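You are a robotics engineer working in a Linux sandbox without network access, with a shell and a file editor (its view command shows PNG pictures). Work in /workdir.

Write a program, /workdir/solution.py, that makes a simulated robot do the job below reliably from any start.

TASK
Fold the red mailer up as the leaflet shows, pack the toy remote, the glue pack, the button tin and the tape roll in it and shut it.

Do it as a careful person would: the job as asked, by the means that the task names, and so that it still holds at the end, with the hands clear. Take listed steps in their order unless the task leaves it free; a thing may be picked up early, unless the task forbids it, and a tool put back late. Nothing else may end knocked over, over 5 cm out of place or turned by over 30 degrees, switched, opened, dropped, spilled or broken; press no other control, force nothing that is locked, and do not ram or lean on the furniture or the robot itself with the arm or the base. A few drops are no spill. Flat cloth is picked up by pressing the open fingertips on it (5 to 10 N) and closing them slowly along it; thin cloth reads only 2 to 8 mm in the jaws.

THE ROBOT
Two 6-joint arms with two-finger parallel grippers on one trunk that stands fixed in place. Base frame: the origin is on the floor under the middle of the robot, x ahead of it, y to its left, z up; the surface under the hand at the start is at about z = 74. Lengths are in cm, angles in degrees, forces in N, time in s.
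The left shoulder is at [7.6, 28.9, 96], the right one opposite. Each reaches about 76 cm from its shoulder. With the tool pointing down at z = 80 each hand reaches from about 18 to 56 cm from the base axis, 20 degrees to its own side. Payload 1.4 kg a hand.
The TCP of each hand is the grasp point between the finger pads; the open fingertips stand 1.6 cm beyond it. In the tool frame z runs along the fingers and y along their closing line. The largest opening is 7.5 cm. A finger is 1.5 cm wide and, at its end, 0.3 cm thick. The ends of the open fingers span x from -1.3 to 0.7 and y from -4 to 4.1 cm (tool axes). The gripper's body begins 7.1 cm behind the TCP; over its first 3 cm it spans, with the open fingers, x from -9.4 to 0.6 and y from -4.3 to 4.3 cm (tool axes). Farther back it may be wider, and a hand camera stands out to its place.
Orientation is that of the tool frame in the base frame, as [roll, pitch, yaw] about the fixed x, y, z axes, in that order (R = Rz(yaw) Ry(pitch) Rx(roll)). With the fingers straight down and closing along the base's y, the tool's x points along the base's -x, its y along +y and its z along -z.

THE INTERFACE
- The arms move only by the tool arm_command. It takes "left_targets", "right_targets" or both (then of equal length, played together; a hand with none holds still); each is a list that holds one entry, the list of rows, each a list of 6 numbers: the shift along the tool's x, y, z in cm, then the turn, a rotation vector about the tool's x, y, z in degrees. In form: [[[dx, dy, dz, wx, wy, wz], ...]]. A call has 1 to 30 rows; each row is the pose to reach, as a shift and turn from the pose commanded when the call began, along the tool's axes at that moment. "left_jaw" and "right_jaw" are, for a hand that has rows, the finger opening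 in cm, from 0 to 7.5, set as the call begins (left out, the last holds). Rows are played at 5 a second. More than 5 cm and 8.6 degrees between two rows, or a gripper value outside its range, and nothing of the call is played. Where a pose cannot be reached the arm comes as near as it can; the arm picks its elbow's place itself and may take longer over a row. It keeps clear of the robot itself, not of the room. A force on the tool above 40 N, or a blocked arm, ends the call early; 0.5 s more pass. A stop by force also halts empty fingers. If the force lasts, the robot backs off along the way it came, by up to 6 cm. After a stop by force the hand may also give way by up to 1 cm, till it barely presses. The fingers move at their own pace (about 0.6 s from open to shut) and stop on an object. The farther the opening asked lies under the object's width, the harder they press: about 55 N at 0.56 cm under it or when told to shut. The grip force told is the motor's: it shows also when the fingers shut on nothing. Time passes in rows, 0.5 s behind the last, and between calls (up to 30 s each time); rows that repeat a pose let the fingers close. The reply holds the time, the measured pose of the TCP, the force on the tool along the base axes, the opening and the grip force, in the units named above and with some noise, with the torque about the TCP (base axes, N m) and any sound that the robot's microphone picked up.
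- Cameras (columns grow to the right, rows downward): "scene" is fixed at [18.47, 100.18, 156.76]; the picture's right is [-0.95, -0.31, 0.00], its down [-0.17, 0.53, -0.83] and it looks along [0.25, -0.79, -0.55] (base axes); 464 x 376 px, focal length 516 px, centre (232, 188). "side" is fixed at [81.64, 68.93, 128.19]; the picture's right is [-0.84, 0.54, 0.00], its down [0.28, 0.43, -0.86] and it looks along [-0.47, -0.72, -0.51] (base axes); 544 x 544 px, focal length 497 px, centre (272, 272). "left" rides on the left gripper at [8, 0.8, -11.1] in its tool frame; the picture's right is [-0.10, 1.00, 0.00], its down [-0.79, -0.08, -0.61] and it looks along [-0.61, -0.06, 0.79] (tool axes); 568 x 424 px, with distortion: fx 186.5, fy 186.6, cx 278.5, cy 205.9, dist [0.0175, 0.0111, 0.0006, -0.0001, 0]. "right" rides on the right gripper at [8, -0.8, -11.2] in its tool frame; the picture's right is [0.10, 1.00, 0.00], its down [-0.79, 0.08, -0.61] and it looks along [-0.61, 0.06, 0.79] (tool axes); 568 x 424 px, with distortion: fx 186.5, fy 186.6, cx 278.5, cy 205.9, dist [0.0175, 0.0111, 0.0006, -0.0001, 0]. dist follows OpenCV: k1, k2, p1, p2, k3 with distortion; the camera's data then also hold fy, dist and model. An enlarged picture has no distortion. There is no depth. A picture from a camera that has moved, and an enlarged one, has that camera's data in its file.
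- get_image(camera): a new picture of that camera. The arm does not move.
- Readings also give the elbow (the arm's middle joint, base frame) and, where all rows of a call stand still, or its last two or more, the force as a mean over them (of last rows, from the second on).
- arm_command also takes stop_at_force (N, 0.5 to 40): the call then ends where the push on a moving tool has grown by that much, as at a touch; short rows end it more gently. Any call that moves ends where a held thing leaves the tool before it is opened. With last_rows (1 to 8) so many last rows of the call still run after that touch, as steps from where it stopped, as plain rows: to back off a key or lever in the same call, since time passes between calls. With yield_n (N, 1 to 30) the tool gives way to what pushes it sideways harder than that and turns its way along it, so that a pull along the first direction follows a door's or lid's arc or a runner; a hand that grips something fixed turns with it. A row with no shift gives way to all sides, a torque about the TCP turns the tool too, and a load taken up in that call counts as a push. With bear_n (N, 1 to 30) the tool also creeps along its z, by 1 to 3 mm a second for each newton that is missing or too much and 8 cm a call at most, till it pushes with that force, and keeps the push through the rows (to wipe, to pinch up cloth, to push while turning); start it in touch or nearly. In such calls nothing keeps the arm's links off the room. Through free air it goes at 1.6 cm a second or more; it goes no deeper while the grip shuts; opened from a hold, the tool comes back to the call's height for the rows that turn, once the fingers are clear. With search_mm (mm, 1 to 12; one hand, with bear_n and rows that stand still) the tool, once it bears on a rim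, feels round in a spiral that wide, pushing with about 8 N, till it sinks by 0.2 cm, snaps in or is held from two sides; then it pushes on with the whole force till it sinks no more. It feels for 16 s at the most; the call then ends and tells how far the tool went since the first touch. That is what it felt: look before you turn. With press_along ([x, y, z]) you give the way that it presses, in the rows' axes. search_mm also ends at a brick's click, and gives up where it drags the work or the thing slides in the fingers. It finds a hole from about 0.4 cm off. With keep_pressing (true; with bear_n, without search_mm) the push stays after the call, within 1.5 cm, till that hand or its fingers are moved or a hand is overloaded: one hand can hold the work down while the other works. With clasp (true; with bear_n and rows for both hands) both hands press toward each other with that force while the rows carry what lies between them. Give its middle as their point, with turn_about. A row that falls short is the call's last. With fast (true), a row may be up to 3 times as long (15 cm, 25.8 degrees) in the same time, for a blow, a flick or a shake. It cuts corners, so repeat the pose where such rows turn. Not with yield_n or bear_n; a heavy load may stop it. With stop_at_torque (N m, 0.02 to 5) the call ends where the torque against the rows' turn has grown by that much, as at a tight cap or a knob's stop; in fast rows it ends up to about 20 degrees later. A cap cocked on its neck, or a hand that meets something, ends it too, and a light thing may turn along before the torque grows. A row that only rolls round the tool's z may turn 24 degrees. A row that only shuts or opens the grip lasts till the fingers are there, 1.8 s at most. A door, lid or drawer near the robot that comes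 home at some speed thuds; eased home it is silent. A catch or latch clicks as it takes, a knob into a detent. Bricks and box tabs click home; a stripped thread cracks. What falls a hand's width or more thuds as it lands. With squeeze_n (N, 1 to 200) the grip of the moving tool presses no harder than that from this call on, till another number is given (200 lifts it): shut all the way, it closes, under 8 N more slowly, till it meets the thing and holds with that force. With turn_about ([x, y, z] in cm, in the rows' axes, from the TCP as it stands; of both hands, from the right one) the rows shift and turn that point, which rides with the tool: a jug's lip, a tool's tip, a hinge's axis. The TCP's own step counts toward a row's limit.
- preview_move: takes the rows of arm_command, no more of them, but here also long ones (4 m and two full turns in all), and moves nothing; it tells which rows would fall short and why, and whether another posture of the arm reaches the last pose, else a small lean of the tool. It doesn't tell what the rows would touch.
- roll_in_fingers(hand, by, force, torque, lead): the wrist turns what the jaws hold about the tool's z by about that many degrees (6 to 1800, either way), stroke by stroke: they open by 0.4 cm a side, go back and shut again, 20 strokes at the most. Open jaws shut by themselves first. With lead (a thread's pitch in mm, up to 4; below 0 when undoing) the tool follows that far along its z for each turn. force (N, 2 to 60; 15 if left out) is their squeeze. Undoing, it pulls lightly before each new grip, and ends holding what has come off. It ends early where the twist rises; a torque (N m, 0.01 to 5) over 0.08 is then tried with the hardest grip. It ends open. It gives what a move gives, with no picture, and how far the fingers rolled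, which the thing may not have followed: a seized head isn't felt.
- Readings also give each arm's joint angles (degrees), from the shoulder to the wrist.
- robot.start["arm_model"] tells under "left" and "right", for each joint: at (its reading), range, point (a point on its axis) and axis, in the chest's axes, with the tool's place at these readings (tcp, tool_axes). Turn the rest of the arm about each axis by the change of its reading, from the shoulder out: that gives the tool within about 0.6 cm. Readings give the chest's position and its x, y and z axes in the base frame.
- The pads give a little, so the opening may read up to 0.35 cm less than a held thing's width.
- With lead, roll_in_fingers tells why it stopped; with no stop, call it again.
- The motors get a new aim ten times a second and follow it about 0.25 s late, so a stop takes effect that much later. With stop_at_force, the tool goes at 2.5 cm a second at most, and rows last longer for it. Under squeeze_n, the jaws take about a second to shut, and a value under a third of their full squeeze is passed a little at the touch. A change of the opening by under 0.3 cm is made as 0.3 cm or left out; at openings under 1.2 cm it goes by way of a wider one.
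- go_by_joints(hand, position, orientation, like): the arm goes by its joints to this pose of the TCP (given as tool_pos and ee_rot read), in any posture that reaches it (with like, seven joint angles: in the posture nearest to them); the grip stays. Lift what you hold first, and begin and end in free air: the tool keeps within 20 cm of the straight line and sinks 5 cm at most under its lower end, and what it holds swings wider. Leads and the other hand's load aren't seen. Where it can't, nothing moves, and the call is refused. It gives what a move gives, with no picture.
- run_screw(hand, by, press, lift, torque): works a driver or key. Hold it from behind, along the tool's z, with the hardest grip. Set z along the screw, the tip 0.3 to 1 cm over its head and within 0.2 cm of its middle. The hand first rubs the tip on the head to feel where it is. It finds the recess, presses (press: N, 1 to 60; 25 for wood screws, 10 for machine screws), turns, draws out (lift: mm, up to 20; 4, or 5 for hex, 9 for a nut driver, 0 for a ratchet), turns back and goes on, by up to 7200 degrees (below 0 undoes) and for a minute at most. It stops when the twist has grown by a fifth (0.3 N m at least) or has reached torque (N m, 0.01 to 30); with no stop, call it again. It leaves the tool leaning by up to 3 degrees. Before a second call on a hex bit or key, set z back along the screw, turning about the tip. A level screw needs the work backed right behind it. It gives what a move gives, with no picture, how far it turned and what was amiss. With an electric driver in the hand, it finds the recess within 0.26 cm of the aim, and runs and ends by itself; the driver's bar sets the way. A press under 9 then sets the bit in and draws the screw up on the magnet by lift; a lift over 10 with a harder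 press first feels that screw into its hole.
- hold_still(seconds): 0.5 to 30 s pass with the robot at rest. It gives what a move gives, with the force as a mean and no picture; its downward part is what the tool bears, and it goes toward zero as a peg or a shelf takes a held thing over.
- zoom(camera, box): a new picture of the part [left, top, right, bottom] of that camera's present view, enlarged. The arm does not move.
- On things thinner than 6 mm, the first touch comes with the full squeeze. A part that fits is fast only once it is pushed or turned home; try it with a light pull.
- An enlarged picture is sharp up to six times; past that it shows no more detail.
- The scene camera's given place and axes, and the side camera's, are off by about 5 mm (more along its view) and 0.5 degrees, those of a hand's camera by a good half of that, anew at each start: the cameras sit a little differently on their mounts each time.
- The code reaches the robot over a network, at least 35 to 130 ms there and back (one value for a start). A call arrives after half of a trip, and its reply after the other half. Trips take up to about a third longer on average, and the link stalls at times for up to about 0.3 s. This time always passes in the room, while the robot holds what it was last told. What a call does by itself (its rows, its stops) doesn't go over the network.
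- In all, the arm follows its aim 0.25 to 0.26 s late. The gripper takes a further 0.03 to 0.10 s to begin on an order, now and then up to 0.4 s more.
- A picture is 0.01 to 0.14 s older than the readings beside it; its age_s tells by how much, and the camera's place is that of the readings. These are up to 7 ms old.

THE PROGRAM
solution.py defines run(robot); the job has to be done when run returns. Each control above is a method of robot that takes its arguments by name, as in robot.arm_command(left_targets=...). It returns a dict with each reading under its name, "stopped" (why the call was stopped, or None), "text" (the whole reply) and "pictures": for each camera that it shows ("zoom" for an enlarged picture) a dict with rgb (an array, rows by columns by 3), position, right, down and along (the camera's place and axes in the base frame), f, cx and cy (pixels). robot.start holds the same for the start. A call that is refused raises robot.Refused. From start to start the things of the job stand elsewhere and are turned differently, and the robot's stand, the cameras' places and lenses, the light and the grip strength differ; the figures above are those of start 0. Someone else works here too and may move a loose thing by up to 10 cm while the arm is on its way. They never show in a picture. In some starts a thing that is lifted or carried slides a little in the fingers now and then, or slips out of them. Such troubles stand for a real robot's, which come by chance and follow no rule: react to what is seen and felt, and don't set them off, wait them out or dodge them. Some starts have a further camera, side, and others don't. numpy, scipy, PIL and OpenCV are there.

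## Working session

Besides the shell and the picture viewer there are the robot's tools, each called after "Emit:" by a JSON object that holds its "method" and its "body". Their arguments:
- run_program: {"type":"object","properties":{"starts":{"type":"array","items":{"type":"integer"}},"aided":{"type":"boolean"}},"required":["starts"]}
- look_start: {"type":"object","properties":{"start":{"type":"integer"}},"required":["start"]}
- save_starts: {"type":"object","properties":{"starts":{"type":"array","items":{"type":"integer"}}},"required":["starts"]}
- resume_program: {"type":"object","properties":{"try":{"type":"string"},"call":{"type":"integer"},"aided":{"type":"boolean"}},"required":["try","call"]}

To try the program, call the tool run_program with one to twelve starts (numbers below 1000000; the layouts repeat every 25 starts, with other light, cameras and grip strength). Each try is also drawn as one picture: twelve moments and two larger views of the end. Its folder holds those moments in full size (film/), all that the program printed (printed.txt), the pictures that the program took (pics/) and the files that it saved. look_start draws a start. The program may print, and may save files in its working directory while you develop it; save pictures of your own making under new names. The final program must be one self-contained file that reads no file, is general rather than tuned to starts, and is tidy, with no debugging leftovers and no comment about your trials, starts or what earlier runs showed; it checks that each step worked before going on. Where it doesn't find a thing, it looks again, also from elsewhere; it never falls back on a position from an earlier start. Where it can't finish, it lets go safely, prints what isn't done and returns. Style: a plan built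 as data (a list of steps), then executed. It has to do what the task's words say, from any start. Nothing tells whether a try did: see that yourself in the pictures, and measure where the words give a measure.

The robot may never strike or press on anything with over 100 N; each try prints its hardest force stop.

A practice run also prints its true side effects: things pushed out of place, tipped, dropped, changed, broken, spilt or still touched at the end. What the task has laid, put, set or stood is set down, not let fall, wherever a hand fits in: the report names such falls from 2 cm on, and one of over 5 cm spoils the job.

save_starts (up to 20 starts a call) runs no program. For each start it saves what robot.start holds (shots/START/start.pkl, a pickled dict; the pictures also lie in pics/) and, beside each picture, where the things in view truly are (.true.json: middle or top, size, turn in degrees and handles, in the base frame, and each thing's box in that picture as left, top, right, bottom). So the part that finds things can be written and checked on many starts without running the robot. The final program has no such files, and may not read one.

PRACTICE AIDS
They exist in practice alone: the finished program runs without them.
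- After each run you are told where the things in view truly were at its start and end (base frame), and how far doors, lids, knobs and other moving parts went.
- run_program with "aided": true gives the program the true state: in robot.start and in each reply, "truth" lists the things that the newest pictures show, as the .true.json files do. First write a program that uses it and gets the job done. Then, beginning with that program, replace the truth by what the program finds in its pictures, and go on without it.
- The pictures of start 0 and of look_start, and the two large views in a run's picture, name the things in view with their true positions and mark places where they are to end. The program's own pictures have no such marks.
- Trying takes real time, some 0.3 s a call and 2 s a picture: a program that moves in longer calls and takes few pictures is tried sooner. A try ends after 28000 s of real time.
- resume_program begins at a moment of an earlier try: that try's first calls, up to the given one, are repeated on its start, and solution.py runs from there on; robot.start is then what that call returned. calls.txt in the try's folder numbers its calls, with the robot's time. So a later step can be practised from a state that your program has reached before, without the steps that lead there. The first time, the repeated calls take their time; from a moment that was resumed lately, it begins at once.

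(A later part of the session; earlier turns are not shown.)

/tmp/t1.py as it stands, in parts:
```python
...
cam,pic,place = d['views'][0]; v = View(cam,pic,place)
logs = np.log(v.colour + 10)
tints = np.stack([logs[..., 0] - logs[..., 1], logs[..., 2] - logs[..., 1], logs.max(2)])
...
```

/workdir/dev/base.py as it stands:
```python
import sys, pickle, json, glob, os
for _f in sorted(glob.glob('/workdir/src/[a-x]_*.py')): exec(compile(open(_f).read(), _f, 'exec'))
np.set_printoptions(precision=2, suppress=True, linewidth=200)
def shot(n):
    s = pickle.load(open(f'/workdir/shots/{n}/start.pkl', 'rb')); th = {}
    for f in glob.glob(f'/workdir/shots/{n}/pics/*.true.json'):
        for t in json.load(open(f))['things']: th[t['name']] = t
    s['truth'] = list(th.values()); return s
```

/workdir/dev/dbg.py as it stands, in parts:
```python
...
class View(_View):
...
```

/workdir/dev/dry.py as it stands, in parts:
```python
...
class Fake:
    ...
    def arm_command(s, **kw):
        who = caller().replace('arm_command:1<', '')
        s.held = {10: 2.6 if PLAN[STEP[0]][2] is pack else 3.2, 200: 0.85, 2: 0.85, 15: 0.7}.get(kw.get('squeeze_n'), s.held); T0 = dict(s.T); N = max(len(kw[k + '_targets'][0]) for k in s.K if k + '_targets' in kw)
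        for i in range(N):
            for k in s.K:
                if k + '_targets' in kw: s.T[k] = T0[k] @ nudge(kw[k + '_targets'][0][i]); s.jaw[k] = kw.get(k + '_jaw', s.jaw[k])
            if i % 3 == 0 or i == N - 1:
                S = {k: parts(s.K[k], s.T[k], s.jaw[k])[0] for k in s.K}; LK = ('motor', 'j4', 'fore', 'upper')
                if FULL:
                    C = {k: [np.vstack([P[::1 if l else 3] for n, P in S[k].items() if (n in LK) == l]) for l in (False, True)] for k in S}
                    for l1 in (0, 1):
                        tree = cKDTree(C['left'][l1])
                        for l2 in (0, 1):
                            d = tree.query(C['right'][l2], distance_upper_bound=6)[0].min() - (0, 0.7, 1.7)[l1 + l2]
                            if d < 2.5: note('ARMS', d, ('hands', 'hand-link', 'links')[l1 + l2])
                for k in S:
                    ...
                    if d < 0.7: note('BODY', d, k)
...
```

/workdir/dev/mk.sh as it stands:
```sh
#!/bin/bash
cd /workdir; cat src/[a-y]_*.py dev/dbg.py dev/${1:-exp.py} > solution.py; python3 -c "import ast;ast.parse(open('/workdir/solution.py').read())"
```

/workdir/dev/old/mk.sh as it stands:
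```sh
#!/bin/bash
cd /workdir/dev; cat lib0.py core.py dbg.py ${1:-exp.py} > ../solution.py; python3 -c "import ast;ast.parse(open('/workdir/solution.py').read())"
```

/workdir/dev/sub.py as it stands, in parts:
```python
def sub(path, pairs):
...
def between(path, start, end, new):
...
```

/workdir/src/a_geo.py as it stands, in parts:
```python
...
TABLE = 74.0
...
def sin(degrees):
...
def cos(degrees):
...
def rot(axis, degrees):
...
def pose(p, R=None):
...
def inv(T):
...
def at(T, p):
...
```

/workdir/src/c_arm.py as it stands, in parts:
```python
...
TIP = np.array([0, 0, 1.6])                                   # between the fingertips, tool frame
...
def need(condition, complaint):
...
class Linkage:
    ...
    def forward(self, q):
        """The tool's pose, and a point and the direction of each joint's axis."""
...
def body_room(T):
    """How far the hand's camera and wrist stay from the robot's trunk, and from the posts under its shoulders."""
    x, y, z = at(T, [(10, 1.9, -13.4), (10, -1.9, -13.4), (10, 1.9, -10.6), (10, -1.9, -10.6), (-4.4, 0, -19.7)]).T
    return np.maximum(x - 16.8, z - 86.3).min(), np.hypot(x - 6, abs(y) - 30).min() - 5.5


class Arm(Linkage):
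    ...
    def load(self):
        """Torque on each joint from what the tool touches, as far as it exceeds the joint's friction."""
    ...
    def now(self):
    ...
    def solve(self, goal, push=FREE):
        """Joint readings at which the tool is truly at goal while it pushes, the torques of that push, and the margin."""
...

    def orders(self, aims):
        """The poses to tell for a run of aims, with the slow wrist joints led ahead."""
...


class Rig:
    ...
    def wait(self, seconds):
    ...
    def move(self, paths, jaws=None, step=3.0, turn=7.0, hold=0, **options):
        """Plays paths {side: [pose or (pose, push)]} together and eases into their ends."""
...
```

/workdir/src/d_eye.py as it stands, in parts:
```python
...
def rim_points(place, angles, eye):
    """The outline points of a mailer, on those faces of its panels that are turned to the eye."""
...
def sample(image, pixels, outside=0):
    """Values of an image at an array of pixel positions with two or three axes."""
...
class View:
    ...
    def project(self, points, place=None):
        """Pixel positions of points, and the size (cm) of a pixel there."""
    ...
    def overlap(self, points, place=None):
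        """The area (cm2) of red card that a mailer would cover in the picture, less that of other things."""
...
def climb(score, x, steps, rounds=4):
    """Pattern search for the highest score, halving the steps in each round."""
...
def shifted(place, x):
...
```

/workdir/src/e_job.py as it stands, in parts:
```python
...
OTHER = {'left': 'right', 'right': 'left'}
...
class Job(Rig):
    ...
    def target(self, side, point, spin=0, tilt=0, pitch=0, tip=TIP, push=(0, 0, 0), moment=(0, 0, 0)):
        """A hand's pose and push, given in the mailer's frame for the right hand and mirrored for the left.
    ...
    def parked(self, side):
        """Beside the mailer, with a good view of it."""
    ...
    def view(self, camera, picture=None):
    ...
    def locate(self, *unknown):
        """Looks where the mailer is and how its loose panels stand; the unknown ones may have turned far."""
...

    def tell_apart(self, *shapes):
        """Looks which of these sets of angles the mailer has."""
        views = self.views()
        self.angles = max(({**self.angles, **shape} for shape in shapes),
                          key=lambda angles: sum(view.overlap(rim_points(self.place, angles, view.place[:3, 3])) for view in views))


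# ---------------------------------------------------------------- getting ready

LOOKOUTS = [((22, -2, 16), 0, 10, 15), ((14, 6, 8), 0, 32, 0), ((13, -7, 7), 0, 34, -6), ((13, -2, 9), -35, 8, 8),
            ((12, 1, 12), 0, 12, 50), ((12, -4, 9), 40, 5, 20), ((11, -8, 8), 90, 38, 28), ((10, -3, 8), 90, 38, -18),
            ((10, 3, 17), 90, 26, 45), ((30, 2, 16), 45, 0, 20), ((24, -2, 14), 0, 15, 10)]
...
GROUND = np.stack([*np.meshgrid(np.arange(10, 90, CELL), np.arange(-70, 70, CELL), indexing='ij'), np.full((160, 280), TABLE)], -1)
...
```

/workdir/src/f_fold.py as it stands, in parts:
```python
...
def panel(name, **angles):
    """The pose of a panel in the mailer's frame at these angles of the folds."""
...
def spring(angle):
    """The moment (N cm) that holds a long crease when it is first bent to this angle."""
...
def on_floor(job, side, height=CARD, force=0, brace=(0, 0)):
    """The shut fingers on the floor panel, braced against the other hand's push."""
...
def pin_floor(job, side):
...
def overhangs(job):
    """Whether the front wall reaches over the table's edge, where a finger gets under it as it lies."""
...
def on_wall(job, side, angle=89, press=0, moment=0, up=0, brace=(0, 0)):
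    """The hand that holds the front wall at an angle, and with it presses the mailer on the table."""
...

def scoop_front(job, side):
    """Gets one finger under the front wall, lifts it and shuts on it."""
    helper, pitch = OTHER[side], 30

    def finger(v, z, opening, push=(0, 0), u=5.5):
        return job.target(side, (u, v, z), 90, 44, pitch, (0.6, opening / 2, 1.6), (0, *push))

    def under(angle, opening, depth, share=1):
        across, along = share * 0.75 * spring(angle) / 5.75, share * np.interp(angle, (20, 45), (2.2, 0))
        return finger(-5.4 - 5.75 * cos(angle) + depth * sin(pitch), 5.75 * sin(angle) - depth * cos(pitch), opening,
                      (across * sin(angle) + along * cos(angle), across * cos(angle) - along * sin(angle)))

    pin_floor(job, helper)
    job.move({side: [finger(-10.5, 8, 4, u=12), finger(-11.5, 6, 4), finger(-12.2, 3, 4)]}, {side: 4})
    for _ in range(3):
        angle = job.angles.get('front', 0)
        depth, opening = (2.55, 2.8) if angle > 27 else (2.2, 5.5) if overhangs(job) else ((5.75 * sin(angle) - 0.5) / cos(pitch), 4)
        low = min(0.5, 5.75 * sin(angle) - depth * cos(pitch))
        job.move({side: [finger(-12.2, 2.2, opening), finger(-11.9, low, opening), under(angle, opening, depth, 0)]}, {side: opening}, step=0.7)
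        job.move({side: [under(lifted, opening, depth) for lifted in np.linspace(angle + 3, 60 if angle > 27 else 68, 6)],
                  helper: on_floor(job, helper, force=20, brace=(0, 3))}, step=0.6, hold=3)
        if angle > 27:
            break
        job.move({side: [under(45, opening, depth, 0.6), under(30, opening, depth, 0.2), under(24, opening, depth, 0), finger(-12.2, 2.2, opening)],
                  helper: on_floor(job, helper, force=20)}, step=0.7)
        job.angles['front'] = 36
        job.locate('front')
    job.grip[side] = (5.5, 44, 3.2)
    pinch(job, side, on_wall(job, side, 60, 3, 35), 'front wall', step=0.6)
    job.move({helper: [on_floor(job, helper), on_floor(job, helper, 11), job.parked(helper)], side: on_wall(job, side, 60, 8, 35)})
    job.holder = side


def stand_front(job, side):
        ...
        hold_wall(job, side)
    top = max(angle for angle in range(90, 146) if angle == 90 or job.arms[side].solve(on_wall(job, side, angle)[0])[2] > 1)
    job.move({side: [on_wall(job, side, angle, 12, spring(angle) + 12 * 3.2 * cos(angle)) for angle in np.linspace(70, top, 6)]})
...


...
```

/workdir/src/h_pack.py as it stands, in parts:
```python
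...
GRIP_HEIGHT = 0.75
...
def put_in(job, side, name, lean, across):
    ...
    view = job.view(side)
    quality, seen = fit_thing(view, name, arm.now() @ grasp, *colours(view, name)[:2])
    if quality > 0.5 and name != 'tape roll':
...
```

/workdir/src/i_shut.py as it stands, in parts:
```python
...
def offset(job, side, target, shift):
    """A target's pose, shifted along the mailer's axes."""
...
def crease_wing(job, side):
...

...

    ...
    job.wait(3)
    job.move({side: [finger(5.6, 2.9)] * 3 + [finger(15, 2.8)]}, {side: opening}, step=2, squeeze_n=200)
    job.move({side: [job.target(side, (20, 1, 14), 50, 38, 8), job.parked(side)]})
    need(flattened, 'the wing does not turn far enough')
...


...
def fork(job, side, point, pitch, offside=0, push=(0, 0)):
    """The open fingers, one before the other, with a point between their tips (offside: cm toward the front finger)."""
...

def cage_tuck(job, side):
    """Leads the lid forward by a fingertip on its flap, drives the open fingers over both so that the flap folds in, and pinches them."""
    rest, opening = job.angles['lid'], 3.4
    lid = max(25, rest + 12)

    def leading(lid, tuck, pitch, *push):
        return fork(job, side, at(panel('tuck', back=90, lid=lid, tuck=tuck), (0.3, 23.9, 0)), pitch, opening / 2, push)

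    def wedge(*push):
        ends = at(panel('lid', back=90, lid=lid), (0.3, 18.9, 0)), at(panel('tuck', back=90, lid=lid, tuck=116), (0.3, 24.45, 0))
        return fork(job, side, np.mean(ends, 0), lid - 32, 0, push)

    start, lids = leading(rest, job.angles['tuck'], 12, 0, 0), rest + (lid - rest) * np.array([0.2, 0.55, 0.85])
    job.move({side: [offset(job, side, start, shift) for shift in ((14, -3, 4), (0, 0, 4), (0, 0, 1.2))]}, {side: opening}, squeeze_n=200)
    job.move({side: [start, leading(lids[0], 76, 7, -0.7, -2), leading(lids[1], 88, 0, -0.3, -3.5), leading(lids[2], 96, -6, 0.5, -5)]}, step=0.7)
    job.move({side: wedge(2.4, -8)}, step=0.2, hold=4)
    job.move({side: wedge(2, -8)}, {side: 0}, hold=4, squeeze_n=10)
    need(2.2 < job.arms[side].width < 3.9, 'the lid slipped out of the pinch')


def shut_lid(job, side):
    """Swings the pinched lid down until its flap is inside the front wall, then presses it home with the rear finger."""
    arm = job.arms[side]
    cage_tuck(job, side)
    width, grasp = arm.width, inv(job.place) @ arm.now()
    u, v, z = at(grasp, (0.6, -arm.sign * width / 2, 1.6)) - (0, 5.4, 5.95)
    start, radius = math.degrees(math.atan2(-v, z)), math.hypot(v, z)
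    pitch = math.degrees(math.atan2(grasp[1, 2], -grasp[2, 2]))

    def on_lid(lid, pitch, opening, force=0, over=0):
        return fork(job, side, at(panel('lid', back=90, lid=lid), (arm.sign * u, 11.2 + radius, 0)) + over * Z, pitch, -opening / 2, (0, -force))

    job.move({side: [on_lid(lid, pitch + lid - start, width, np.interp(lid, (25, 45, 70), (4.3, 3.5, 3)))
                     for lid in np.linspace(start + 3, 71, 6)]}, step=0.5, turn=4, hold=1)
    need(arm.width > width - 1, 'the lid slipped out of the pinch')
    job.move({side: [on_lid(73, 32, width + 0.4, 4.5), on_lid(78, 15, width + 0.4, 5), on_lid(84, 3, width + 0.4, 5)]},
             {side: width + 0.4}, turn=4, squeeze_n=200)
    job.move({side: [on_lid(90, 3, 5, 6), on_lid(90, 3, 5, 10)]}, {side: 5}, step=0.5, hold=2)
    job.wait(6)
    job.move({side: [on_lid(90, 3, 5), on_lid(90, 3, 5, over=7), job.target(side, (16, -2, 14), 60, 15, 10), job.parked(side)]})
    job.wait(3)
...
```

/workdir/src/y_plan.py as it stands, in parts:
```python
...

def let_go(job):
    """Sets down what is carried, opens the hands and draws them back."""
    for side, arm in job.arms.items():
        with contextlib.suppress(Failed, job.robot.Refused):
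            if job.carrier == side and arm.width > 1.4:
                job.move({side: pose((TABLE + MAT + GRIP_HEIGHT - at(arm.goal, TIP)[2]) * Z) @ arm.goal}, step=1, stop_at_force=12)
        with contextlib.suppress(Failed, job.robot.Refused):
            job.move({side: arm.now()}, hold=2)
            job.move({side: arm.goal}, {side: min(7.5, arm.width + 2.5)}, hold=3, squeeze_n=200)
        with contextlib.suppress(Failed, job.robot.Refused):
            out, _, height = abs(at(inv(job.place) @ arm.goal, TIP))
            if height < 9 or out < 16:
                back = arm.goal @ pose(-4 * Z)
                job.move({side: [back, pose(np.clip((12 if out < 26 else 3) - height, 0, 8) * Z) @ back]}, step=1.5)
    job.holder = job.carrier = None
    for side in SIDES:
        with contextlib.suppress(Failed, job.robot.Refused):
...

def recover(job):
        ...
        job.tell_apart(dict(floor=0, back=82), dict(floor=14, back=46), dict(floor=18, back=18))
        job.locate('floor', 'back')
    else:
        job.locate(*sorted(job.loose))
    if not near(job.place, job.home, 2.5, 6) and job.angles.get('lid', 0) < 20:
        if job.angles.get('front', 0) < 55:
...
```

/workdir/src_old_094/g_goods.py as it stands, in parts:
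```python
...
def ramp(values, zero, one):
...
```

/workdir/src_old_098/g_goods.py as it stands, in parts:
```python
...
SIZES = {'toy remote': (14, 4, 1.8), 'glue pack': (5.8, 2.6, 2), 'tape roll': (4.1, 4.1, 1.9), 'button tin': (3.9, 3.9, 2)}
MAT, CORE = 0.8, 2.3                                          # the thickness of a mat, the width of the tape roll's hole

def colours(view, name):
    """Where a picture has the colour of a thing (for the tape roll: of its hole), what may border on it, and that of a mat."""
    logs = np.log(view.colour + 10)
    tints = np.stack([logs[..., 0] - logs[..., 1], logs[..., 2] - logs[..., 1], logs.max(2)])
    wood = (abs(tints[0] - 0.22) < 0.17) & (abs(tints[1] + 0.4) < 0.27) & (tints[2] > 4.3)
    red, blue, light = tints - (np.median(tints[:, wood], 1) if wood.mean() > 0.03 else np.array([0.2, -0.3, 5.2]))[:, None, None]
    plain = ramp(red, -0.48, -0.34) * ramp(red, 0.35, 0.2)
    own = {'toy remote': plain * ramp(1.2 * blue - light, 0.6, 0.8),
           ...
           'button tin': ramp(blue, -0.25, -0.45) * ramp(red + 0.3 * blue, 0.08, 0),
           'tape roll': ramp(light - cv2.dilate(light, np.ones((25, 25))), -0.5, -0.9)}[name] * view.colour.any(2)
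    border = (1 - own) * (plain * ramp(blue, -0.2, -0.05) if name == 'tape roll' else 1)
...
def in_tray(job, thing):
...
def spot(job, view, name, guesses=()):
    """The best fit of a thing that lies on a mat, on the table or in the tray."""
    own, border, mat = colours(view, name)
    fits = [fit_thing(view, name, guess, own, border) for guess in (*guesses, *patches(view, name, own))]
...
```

```bash
cd /workdir && python3 - <<'E'
exec(open('/workdir/dev/sub.py').read())
sub('src/c_arm.py', [
('''    """How far the hand's camera and wrist stay from the robot's trunk, and from the posts under its shoulders."""
    x, y, z = at(T, [(10, 1.9, -13.4), (10, -1.9, -13.4), (10, 1.9, -10.6), (10, -1.9, -10.6), (-4.4, 0, -19.7)]).T
''', '''    """How far the hand's body, camera and wrist stay from the robot's trunk, and from the posts under its shoulders."""
    corners = [(10, 1.9, -13.4), (10, 1.9, -10.6), (0.8, 3.6, -8.2), (-9.2, 3.6, -8.2), (-4.4, 0, -19.7)]
    x, y, z = at(T, np.concatenate([corners, np.multiply(corners, (1, -1, 1))])).T
'''),
('''    def orders(self, aims):''', '''    def reaches(self, goal, margin=1):
        q, _, spare = self.solve(goal)
        return spare > margin and min(body_room(self.forward(q)[0])) > 0.8

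    def orders(self, aims):'''),
])
between('src/f_fold.py', 'def scoop_front(job, side):', '    job.grip[side] = (5.5, 44, 3.2)', '''def scoop_front(job, side):
    """Gets one finger under the front wall, lifts it and shuts on it."""
    helper, pitch = OTHER[side], 30

    def finger(v, z, opening, push=(0, 0), u=5.5):
        return job.target(side, (u, v, z), 90, 44, pitch, (0.6, opening / 2, 1.6), (0, *push))

    def under(angle, opening, depth, share=1):
        across, along = share * 0.75 * spring(angle) / 5.75, share * np.interp(angle, (20, 45), (2.2, 0))
        return finger(-5.4 - 5.75 * cos(angle) + depth * sin(pitch), 5.75 * sin(angle) - depth * cos(pitch), opening,
                      (across * sin(angle) + along * cos(angle), across * cos(angle) - along * sin(angle)))

    while pitch > 22 and not job.arms[side].reaches(finger(-12.2, 2.2, 4)[0]):
        pitch -= 2
    pin_floor(job, helper)
    job.move({side: [finger(-10.5, 8, 4, u=12), finger(-11.5, 6, 4), finger(-12.2, 3, 4)]}, {side: 4})
    for _ in range(3):
        angle = job.angles.get('front', 0)
        depth, opening = (2.55, 2.8) if angle > 27 else (2.2, 5.5) if overhangs(job) else ((5.75 * sin(angle) - 0.5) / cos(pitch), 4)
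        edge, low = -5.4 - 5.75 * cos(angle), min(0.5, 5.75 * sin(angle) - depth * cos(pitch))
        job.move({side: [finger(edge - 1.2, 2.2, opening), finger(edge - 0.9, low, opening), under(angle, opening, depth, 0)]},
                 {side: opening}, step=0.7)
        job.move({side: [under(lifted, opening, depth) for lifted in np.linspace(angle + 3, 60 if angle > 27 else 68, 6)],
                  helper: on_floor(job, helper, force=20, brace=(0, 3))}, step=0.6, hold=3)
        if angle > 27:
            break
        path = [under(lowered, opening, depth, share) for lowered, share in ((45, 0.6), (30, 0.2), (24, 0))]
        job.move({side: path + [finger(-12, 2.2, opening)], helper: on_floor(job, helper, force=20)}, step=0.7)
        job.angles['front'] = 36
        job.locate('front')
''')
sub('src/f_fold.py', [("job.arms[side].solve(on_wall(job, side, angle)[0])[2] > 1)", "job.arms[side].reaches(on_wall(job, side, angle)[0]))")])
between('src/e_job.py', '    def tell_apart(self, *shapes):', '\n\n# ---------------------------------------------------------------- getting ready', '''    def tell_apart(self, *shapes):
        """Looks which of these sets of angles the mailer has."""
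        views = self.views()

        def likeness(angles):
            points = [rim_points(np.eye(4), angles, at(inv(self.place), view.place[:3, 3])) for view in views]
            return climb(lambda x: sum(view.overlap(at(shifted(self.place, x), rim)) for view, rim in zip(views, points)),
                         np.zeros(3), [0.8, 0.8, 2], 2)[1]

        self.angles = max(({**self.angles, **shape} for shape in shapes), key=likeness)
''')
sub('src/g_goods.py', [
('def colours(view, name):', 'def colours(job, view, name):'),
('''    wood = (abs(tints[0] - 0.22) < 0.17) & (abs(tints[1] + 0.4) < 0.27) & (tints[2] > 4.3)
    red, blue, light = tints - (np.median(tints[:, wood], 1) if wood.mean() > 0.03 else np.array([0.2, -0.3, 5.2]))[:, None, None]
''', '''    table = sample(tints, view.project(GROUND[job.room > 1.5][::3, None])[0])[:, 0]
    wood = table[(abs(table[:, 0] - 0.27) < 0.25) & (abs(table[:, 1] + 0.45) < 0.3) & (table[:, 2] > 4.3)]
    red, blue, light = np.moveaxis(tints - (np.median(wood, 0) if len(wood) > 30 else (0.2, -0.3, 5.2)), 2, 0)
'''),
("logs[..., 2] - logs[..., 1], logs.max(2)])", "logs[..., 2] - logs[..., 1], logs.max(2)], 2)"),
("ramp(light - cv2.dilate(light, np.ones((25, 25))), -0.5, -0.9)", "ramp(light - cv2.dilate(light.copy(), np.ones((25, 25))), -0.5, -0.9)"),
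('own, border, mat = colours(view, name)', 'own, border, mat = colours(job, view, name)'),
])
sub('src/h_pack.py', [('*colours(view, name)[:2]', '*colours(job, view, name)[:2]')])
sub('src/i_shut.py', [
('''    job.move({side: [finger(5.6, 2.9)] * 3 + [finger(15, 2.8)]}, {side: opening}, step=2, squeeze_n=200)
''', '''    job.move({side: [finger(5.6, 2.9)] * 3 + [finger(5.8, 1)]}, {side: 7.5}, step=0.7, hold=1, squeeze_n=200)
    job.move({side: finger(15, 1)}, step=2)
''')])
between('src/i_shut.py', 'def cage_tuck(job, side):', None, '''def cage_tuck(job, side):
    """Leads the lid forward by a fingertip on its flap, drives the open fingers over both so that the flap folds in, and pinches them."""
    rest, opening = job.angles['lid'], 3.9
    lid = max(25, rest + 12)

    def leading(lid, tuck, pitch, *push):
        return fork(job, side, at(panel('tuck', back=90, lid=lid, tuck=tuck), (0.3, 24.4, 0)), pitch, opening / 2, push)

    def wedge(*push):
        ends = at(panel('lid', back=90, lid=lid), (0.3, 18.4, 0)), at(panel('tuck', back=90, lid=lid, tuck=116), (0.3, 24.95, 0))
        return fork(job, side, np.mean(ends, 0), lid - 32, 0, push)

    start, lids = leading(rest, job.angles['tuck'], 12, 0, 0), rest + (lid - rest) * np.array([0.2, 0.55, 0.85])
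    job.move({side: [offset(job, side, start, shift) for shift in ((14, -3, 4), (0, 0, 4), (0, 0, 1.2))]}, {side: opening}, squeeze_n=200)
    job.move({side: [start, leading(lids[0], 76, 7, -0.7, -2), leading(lids[1], 88, 0, -0.3, -3.5), leading(lids[2], 96, -6, 0.5, -4.5)]},
             step=0.7)
    job.move({side: wedge(2.4, -7)}, step=0.2, hold=4)
    job.move({side: wedge(2, -7)}, {side: 0}, hold=4, squeeze_n=10)
    need(2.8 < job.arms[side].width < 4.5, 'the lid slipped out of the pinch')


def on_lid(job, side, touch, lid, pitch, opening, force=0, over=0):
    """The rear fingertip on the lid; touch is its place along the lid's crease and its distance from it."""
    point = at(panel('lid', back=90, lid=lid), (touch[0], 11.2 + touch[1], 0)) + over * Z
    return fork(job, side, point, pitch, -opening / 2, (0, -force))


def swing_lid(job, side):
    """Swings the pinched lid down until its flap is inside the front wall, and eases the pinch; returns where it touches the lid."""
    arm = job.arms[side]
    width, grasp = arm.width, inv(job.place) @ arm.now()
    u, v, z = at(grasp, (0.6, -arm.sign * width / 2, 1.6)) - (0, 5.4, 5.95)
    start, touch = math.degrees(math.atan2(-v, z)), (arm.sign * u, math.hypot(v, z))
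    pitch = math.degrees(math.atan2(grasp[1, 2], -grasp[2, 2]))
    job.move({side: [on_lid(job, side, touch, lid, pitch + lid - start, width, np.interp(lid, (25, 45, 70), (4.3, 3.5, 3)))
                     for lid in np.linspace(start + 3, 70, 6)]}, step=0.5, turn=4, hold=1)
    need(arm.width > 1.5, 'the lid slipped out of the pinch')
    job.move({side: [on_lid(job, side, touch, lid, pitch, width + 0.4, 5) for lid, pitch in ((72, 27), (78, 13), (84, 3))]},
             {side: width + 0.4}, turn=4, squeeze_n=200)
    return touch


def look_at_lid(job):
    job.tell_apart(dict(lid=90, tuck=91), dict(lid=75, tuck=98), *(dict(lid=lid, tuck=70) for lid in (-10, 10, 30, 50)))
    job.locate('lid')


def shut_lid(job, side):
    """Brings the lid down with its flap inside the front wall, then presses it home with the rear finger."""
    beside, touch = job.target(side, (16, -2, 14), 60, 15, 10), (0.3, 7.4)
    if job.angles['lid'] < 65:
        cage_tuck(job, side)
        touch = swing_lid(job, side)
    else:
        job.move({side: [beside, *(on_lid(job, side, touch, 78, 3, 5, over=over) for over in (5, 1))]}, {side: 5}, squeeze_n=200)
    job.move({side: [on_lid(job, side, touch, 90, 3, 5, force) for force in (6, 10)]}, {side: 5}, step=0.5, hold=2)
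    job.wait(6)
    job.move({side: [*(on_lid(job, side, touch, 90, 3, 5, over=over) for over in (0, 7)), beside, job.parked(side)]})
    job.wait(3)
    look_at_lid(job)
    need(job.angles['lid'] > 84, 'the lid springs open')
''')
between('src/y_plan.py', 'def let_go(job):', '    job.holder = job.carrier = None', '''def let_go(job):
    """Sets down what is carried, opens the hands and draws them back."""
    for side, arm in job.arms.items():
        with contextlib.suppress(Failed, job.robot.Refused):
            if job.carrier == side and arm.width > 1.4:
                job.move({side: pose((TABLE + MAT + GRIP_HEIGHT - at(arm.goal, TIP)[2]) * Z) @ arm.goal}, step=1, stop_at_force=12)
        out, _, height = abs(at(inv(job.place) @ arm.now(), TIP))
        with contextlib.suppress(Failed, job.robot.Refused):
            job.move({side: arm.now()}, hold=2)
            job.move({side: arm.goal}, {side: 7.5 if height > 9 else min(7.5, arm.width + 2.5)}, hold=3, squeeze_n=200)
        with contextlib.suppress(Failed, job.robot.Refused):
            if height < 9 or out < 16:
                back = arm.goal @ pose(-4.5 * Z)
                raised = pose(np.clip((12 if out < 26 else 3) - height, 0, 8) * Z) @ back
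                job.move({side: [back, raised, pose(arm.sign * max(0, 14 - out) * job.place[:3, 0]) @ raised]}, step=1.5)
''')
sub('src/y_plan.py', [('''        job.locate('floor', 'back')
    else:''', '''        job.locate('floor', 'back')
    elif job.angles.get('tuck', 0) > 40:
        look_at_lid(job)
    else:''')])
E
cat > dev/t10.py <<'E'
"""t10.py run...: refits the kept pictures of goods; prints the bad ones and statistics"""
exec(open('/workdir/dev/base.py').read())
class J: pass
Q = {}
for run in sys.argv[1:]:
    for folder in sorted(glob.glob('/workdir/runs/%s_start*' % run)):
        st = sorted(glob.glob(folder + '/state_*.pkl'))
        if not st: continue
        job = J(); job.room = pickle.load(open(st[-1], 'rb'))['room']
        if job.room is None: continue
        for f in sorted(glob.glob(folder + '/g*.pkl')):
            d = pickle.load(open(f, 'rb')); job.place = d['place']; name = d['name']
            if not d['views'] or name not in d['things']: continue
            q, T = spot(job, View(*d['views'][0]), name, d['guesses']); t = d['things'][name]
            true = d['gauge'] @ pose(np.array(t['centre']) - Z * SIZES[name][2] / 2, rot(Z, t['yaw']))
            e = np.linalg.norm((T - true)[:2, 3]) if T is not None else 99
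            if len(d['guesses']): Q.setdefault((name, bool(in_tray(job, true))), []).append(q)
            if len(d['guesses']) and (q < .6 or e > 1) or q > .35 and e > 2: print(f.split('runs/')[1], name, len(d['guesses']), 'q %.2f e %.1f' % (q, e))
for k, v in Q.items(): print(k, len(v), np.percentile(v, [0, 10, 50]).round(2))
E
time python3 dev/t10.py 093 098
```

```text
093_start5/g485r.pkl tape roll 0 q 0.41 e 30.3
098_start9/g474r.pkl tape roll 0 q 0.45 e 32.2
('toy remote', False) 14 [0.82 0.84 0.86]
('toy remote', True) 8 [0.78 0.78 0.84]
('glue pack', False) 9 [0.77 0.8  0.87]
('glue pack', True) 7 [0.91 0.92 0.97]
('button tin', False) 7 [0.95 0.95 0.96]
('button tin', True) 7 [0.77 0.78 0.79]
('tape roll', False) 7 [1. 1. 1.]
('tape roll', True) 7 [0.68 0.68 0.74]
real	0m9.767s
user	0m9.017s
sys	0m0.888s
```

```bash
cd /workdir && sed -n 60,100p dev/dry.py; sed -i "s/else 3.2, 200/else 3.7, 200/" dev/dry.py; FULL=1 python3 dev/dry.py 12 37.5 -2.1 -92 2 4; FULL=1 python3 dev/dry.py 12 39 0 -90 22 27
```

```text
                        if d < 0.8: note('BOX', d, '%s %s %s tip %s' % (arm.side, n, pn, at(inv(s.place), tip).round(1)))
        return T
def spot(job, view, name, guesses=()):
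    x = {t['name']: t for t in job.robot.start['truth']}[name]
    if len(guesses) and in_tray(job, guesses[0]): return 1, guesses[0]
    return 1, pose(np.array(x['centre']) - Z * SIZES[name][2] / 2, rot(Z, x['yaw']))
def fit_thing(*a): return 0, None
def colours(*a): return 0, 0
def dry(n, x, y, yaw, first=2, last=99):
    F = Fake(n); F.job = None; job = F.job = Dry(F); job.place = job.home = on_table(x, y, yaw); job.room = np.ones((160, 280), np.float32) * (GROUND[..., 0] > float(os.environ.get('EDGE', 0))); WORST.clear()
    if first == 0:
        job.place = on_table(39, 0, -90)
        for l in LOOKOUTS: job.move({k: job.target(k, *l) for k in SIDES}, dict.fromkeys(SIDES, 0))
        job.place = on_table(x, y, yaw)
    job.move({k: job.target(k, (14, -1, 11), 0, 12, 10) for k in SIDES})
    if first >= 18: job.angles = dict(front=90, back=90, lid=0, **{f'{s} {k}': v for s in SIDES for k, v in SIDE_WALL.items()}); job.park(*SIDES)
    for i, (what, _, step, *args) in list(enumerate(PLAN))[18 if first >= 18 else 2:last + 1]:
        STEP[0] = i; step(job, *args)
    return [(k, v) for k, v in WORST.items() if k[1] >= first]
if __name__ == '__main__':
    a = sys.argv[1:]
    for k, v in dry(int(a[0]), *map(float, a[1:4]), *map(int, a[4:])): print(*k, '%.1f' % v[0], v[1])
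TABLE 2 pin_floor:2<lift_ear:16<dry:9<<module>:80 0.6 left f+
TABLE 3 lift_front:20<dry:9<<module>:80 0.3 right body
BOX 3 lift_front:20<dry:9<<module>:80 0.0 right body right inner tip [12.3 -7.8  2.1]
TABLE 3 lift_front:21<dry:9<<module>:80 0.3 right body
BOX 3 lift_front:21<dry:9<<module>:80 0.0 right body right inner tip [12.3 -7.8  2.1]
BODY 4 scoop_front:15<stand_front:3<dry:9<<module>:80 0.6 right
BODY 4 scoop_front:20<stand_front:3<dry:9<<module>:80 0.6 right
BODY 4 scoop_front:27<stand_front:3<dry:9<<module>:80 0.5 right
BODY 4 scoop_front:32<stand_front:3<dry:9<<module>:80 0.6 right
BOX 22 turn_wing:15<dry:9<<module>:80 0.8 left body tuck tip [-7.6  2.5 12. ]
BOX 23 crease_wing:9<dry:9<<module>:80 0.5 left f- left wing tip [-12.3   4.3  12.2]
BOX 23 crease_wing:10<dry:9<<module>:80 0.0 left f- left wing tip [-5.6  5.4 12.2]
BOX 23 crease_wing:13<dry:9<<module>:80 0.0 left f+ lid tip [-5.6  5.4 12.2]
BOX 24 turn_wing:15<dry:9<<module>:80 0.8 right body tuck tip [ 7.6  2.5 12. ]
BOX 25 crease_wing:9<dry:9<<module>:80 0.5 right f+ right wing tip [12.3  4.3 12.2]
BOX 25 crease_wing:10<dry:9<<module>:80 0.0 right f+ right wing tip [ 5.6  5.4 12.2]
BOX 25 crease_wing:13<dry:9<<module>:80 0.0 right f+ lid tip [ 5.6  5.4 12.2]
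BOX 26 crease_tuck:20<dry:9<<module>:80 0.0 right body tuck tip [ 2.5 10.2 14. ]
BOX 26 crease_tuck:23<dry:9<<module>:80 0.0 right body tuck tip [ 2.5  9.7 14.8]
BOX 26 crease_tuck:24<dry:9<<module>:80 0.8 right f- tuck tip [ 2.5  4.1 17.4]
BOX 27 cage_tuck:13<shut_lid:4<dry:9<<module>:80 0.8 right f+ tuck tip [-0.2  6.5 19.8]
BOX 27 cage_tuck:14<shut_lid:4<dry:9<<module>:80 0.0 right f+ tuck tip [-0.2  6.5 18.6]
BOX 27 cage_tuck:16<shut_lid:4<dry:9<<module>:80 0.0 right body tuck tip [-0.2  0.7 13. ]
BOX 27 cage_tuck:17<shut_lid:4<dry:9<<module>:80 0.0 right body tuck tip [-0.2  0.7 13. ]
BOX 27 swing_lid:7<shut_lid:5<dry:9<<module>:80 0.0 right body tuck tip [-0.2  0.2 12.5]
```

```bash
cd /workdir && bash dev/mk.sh
```

```text
(no output)
```

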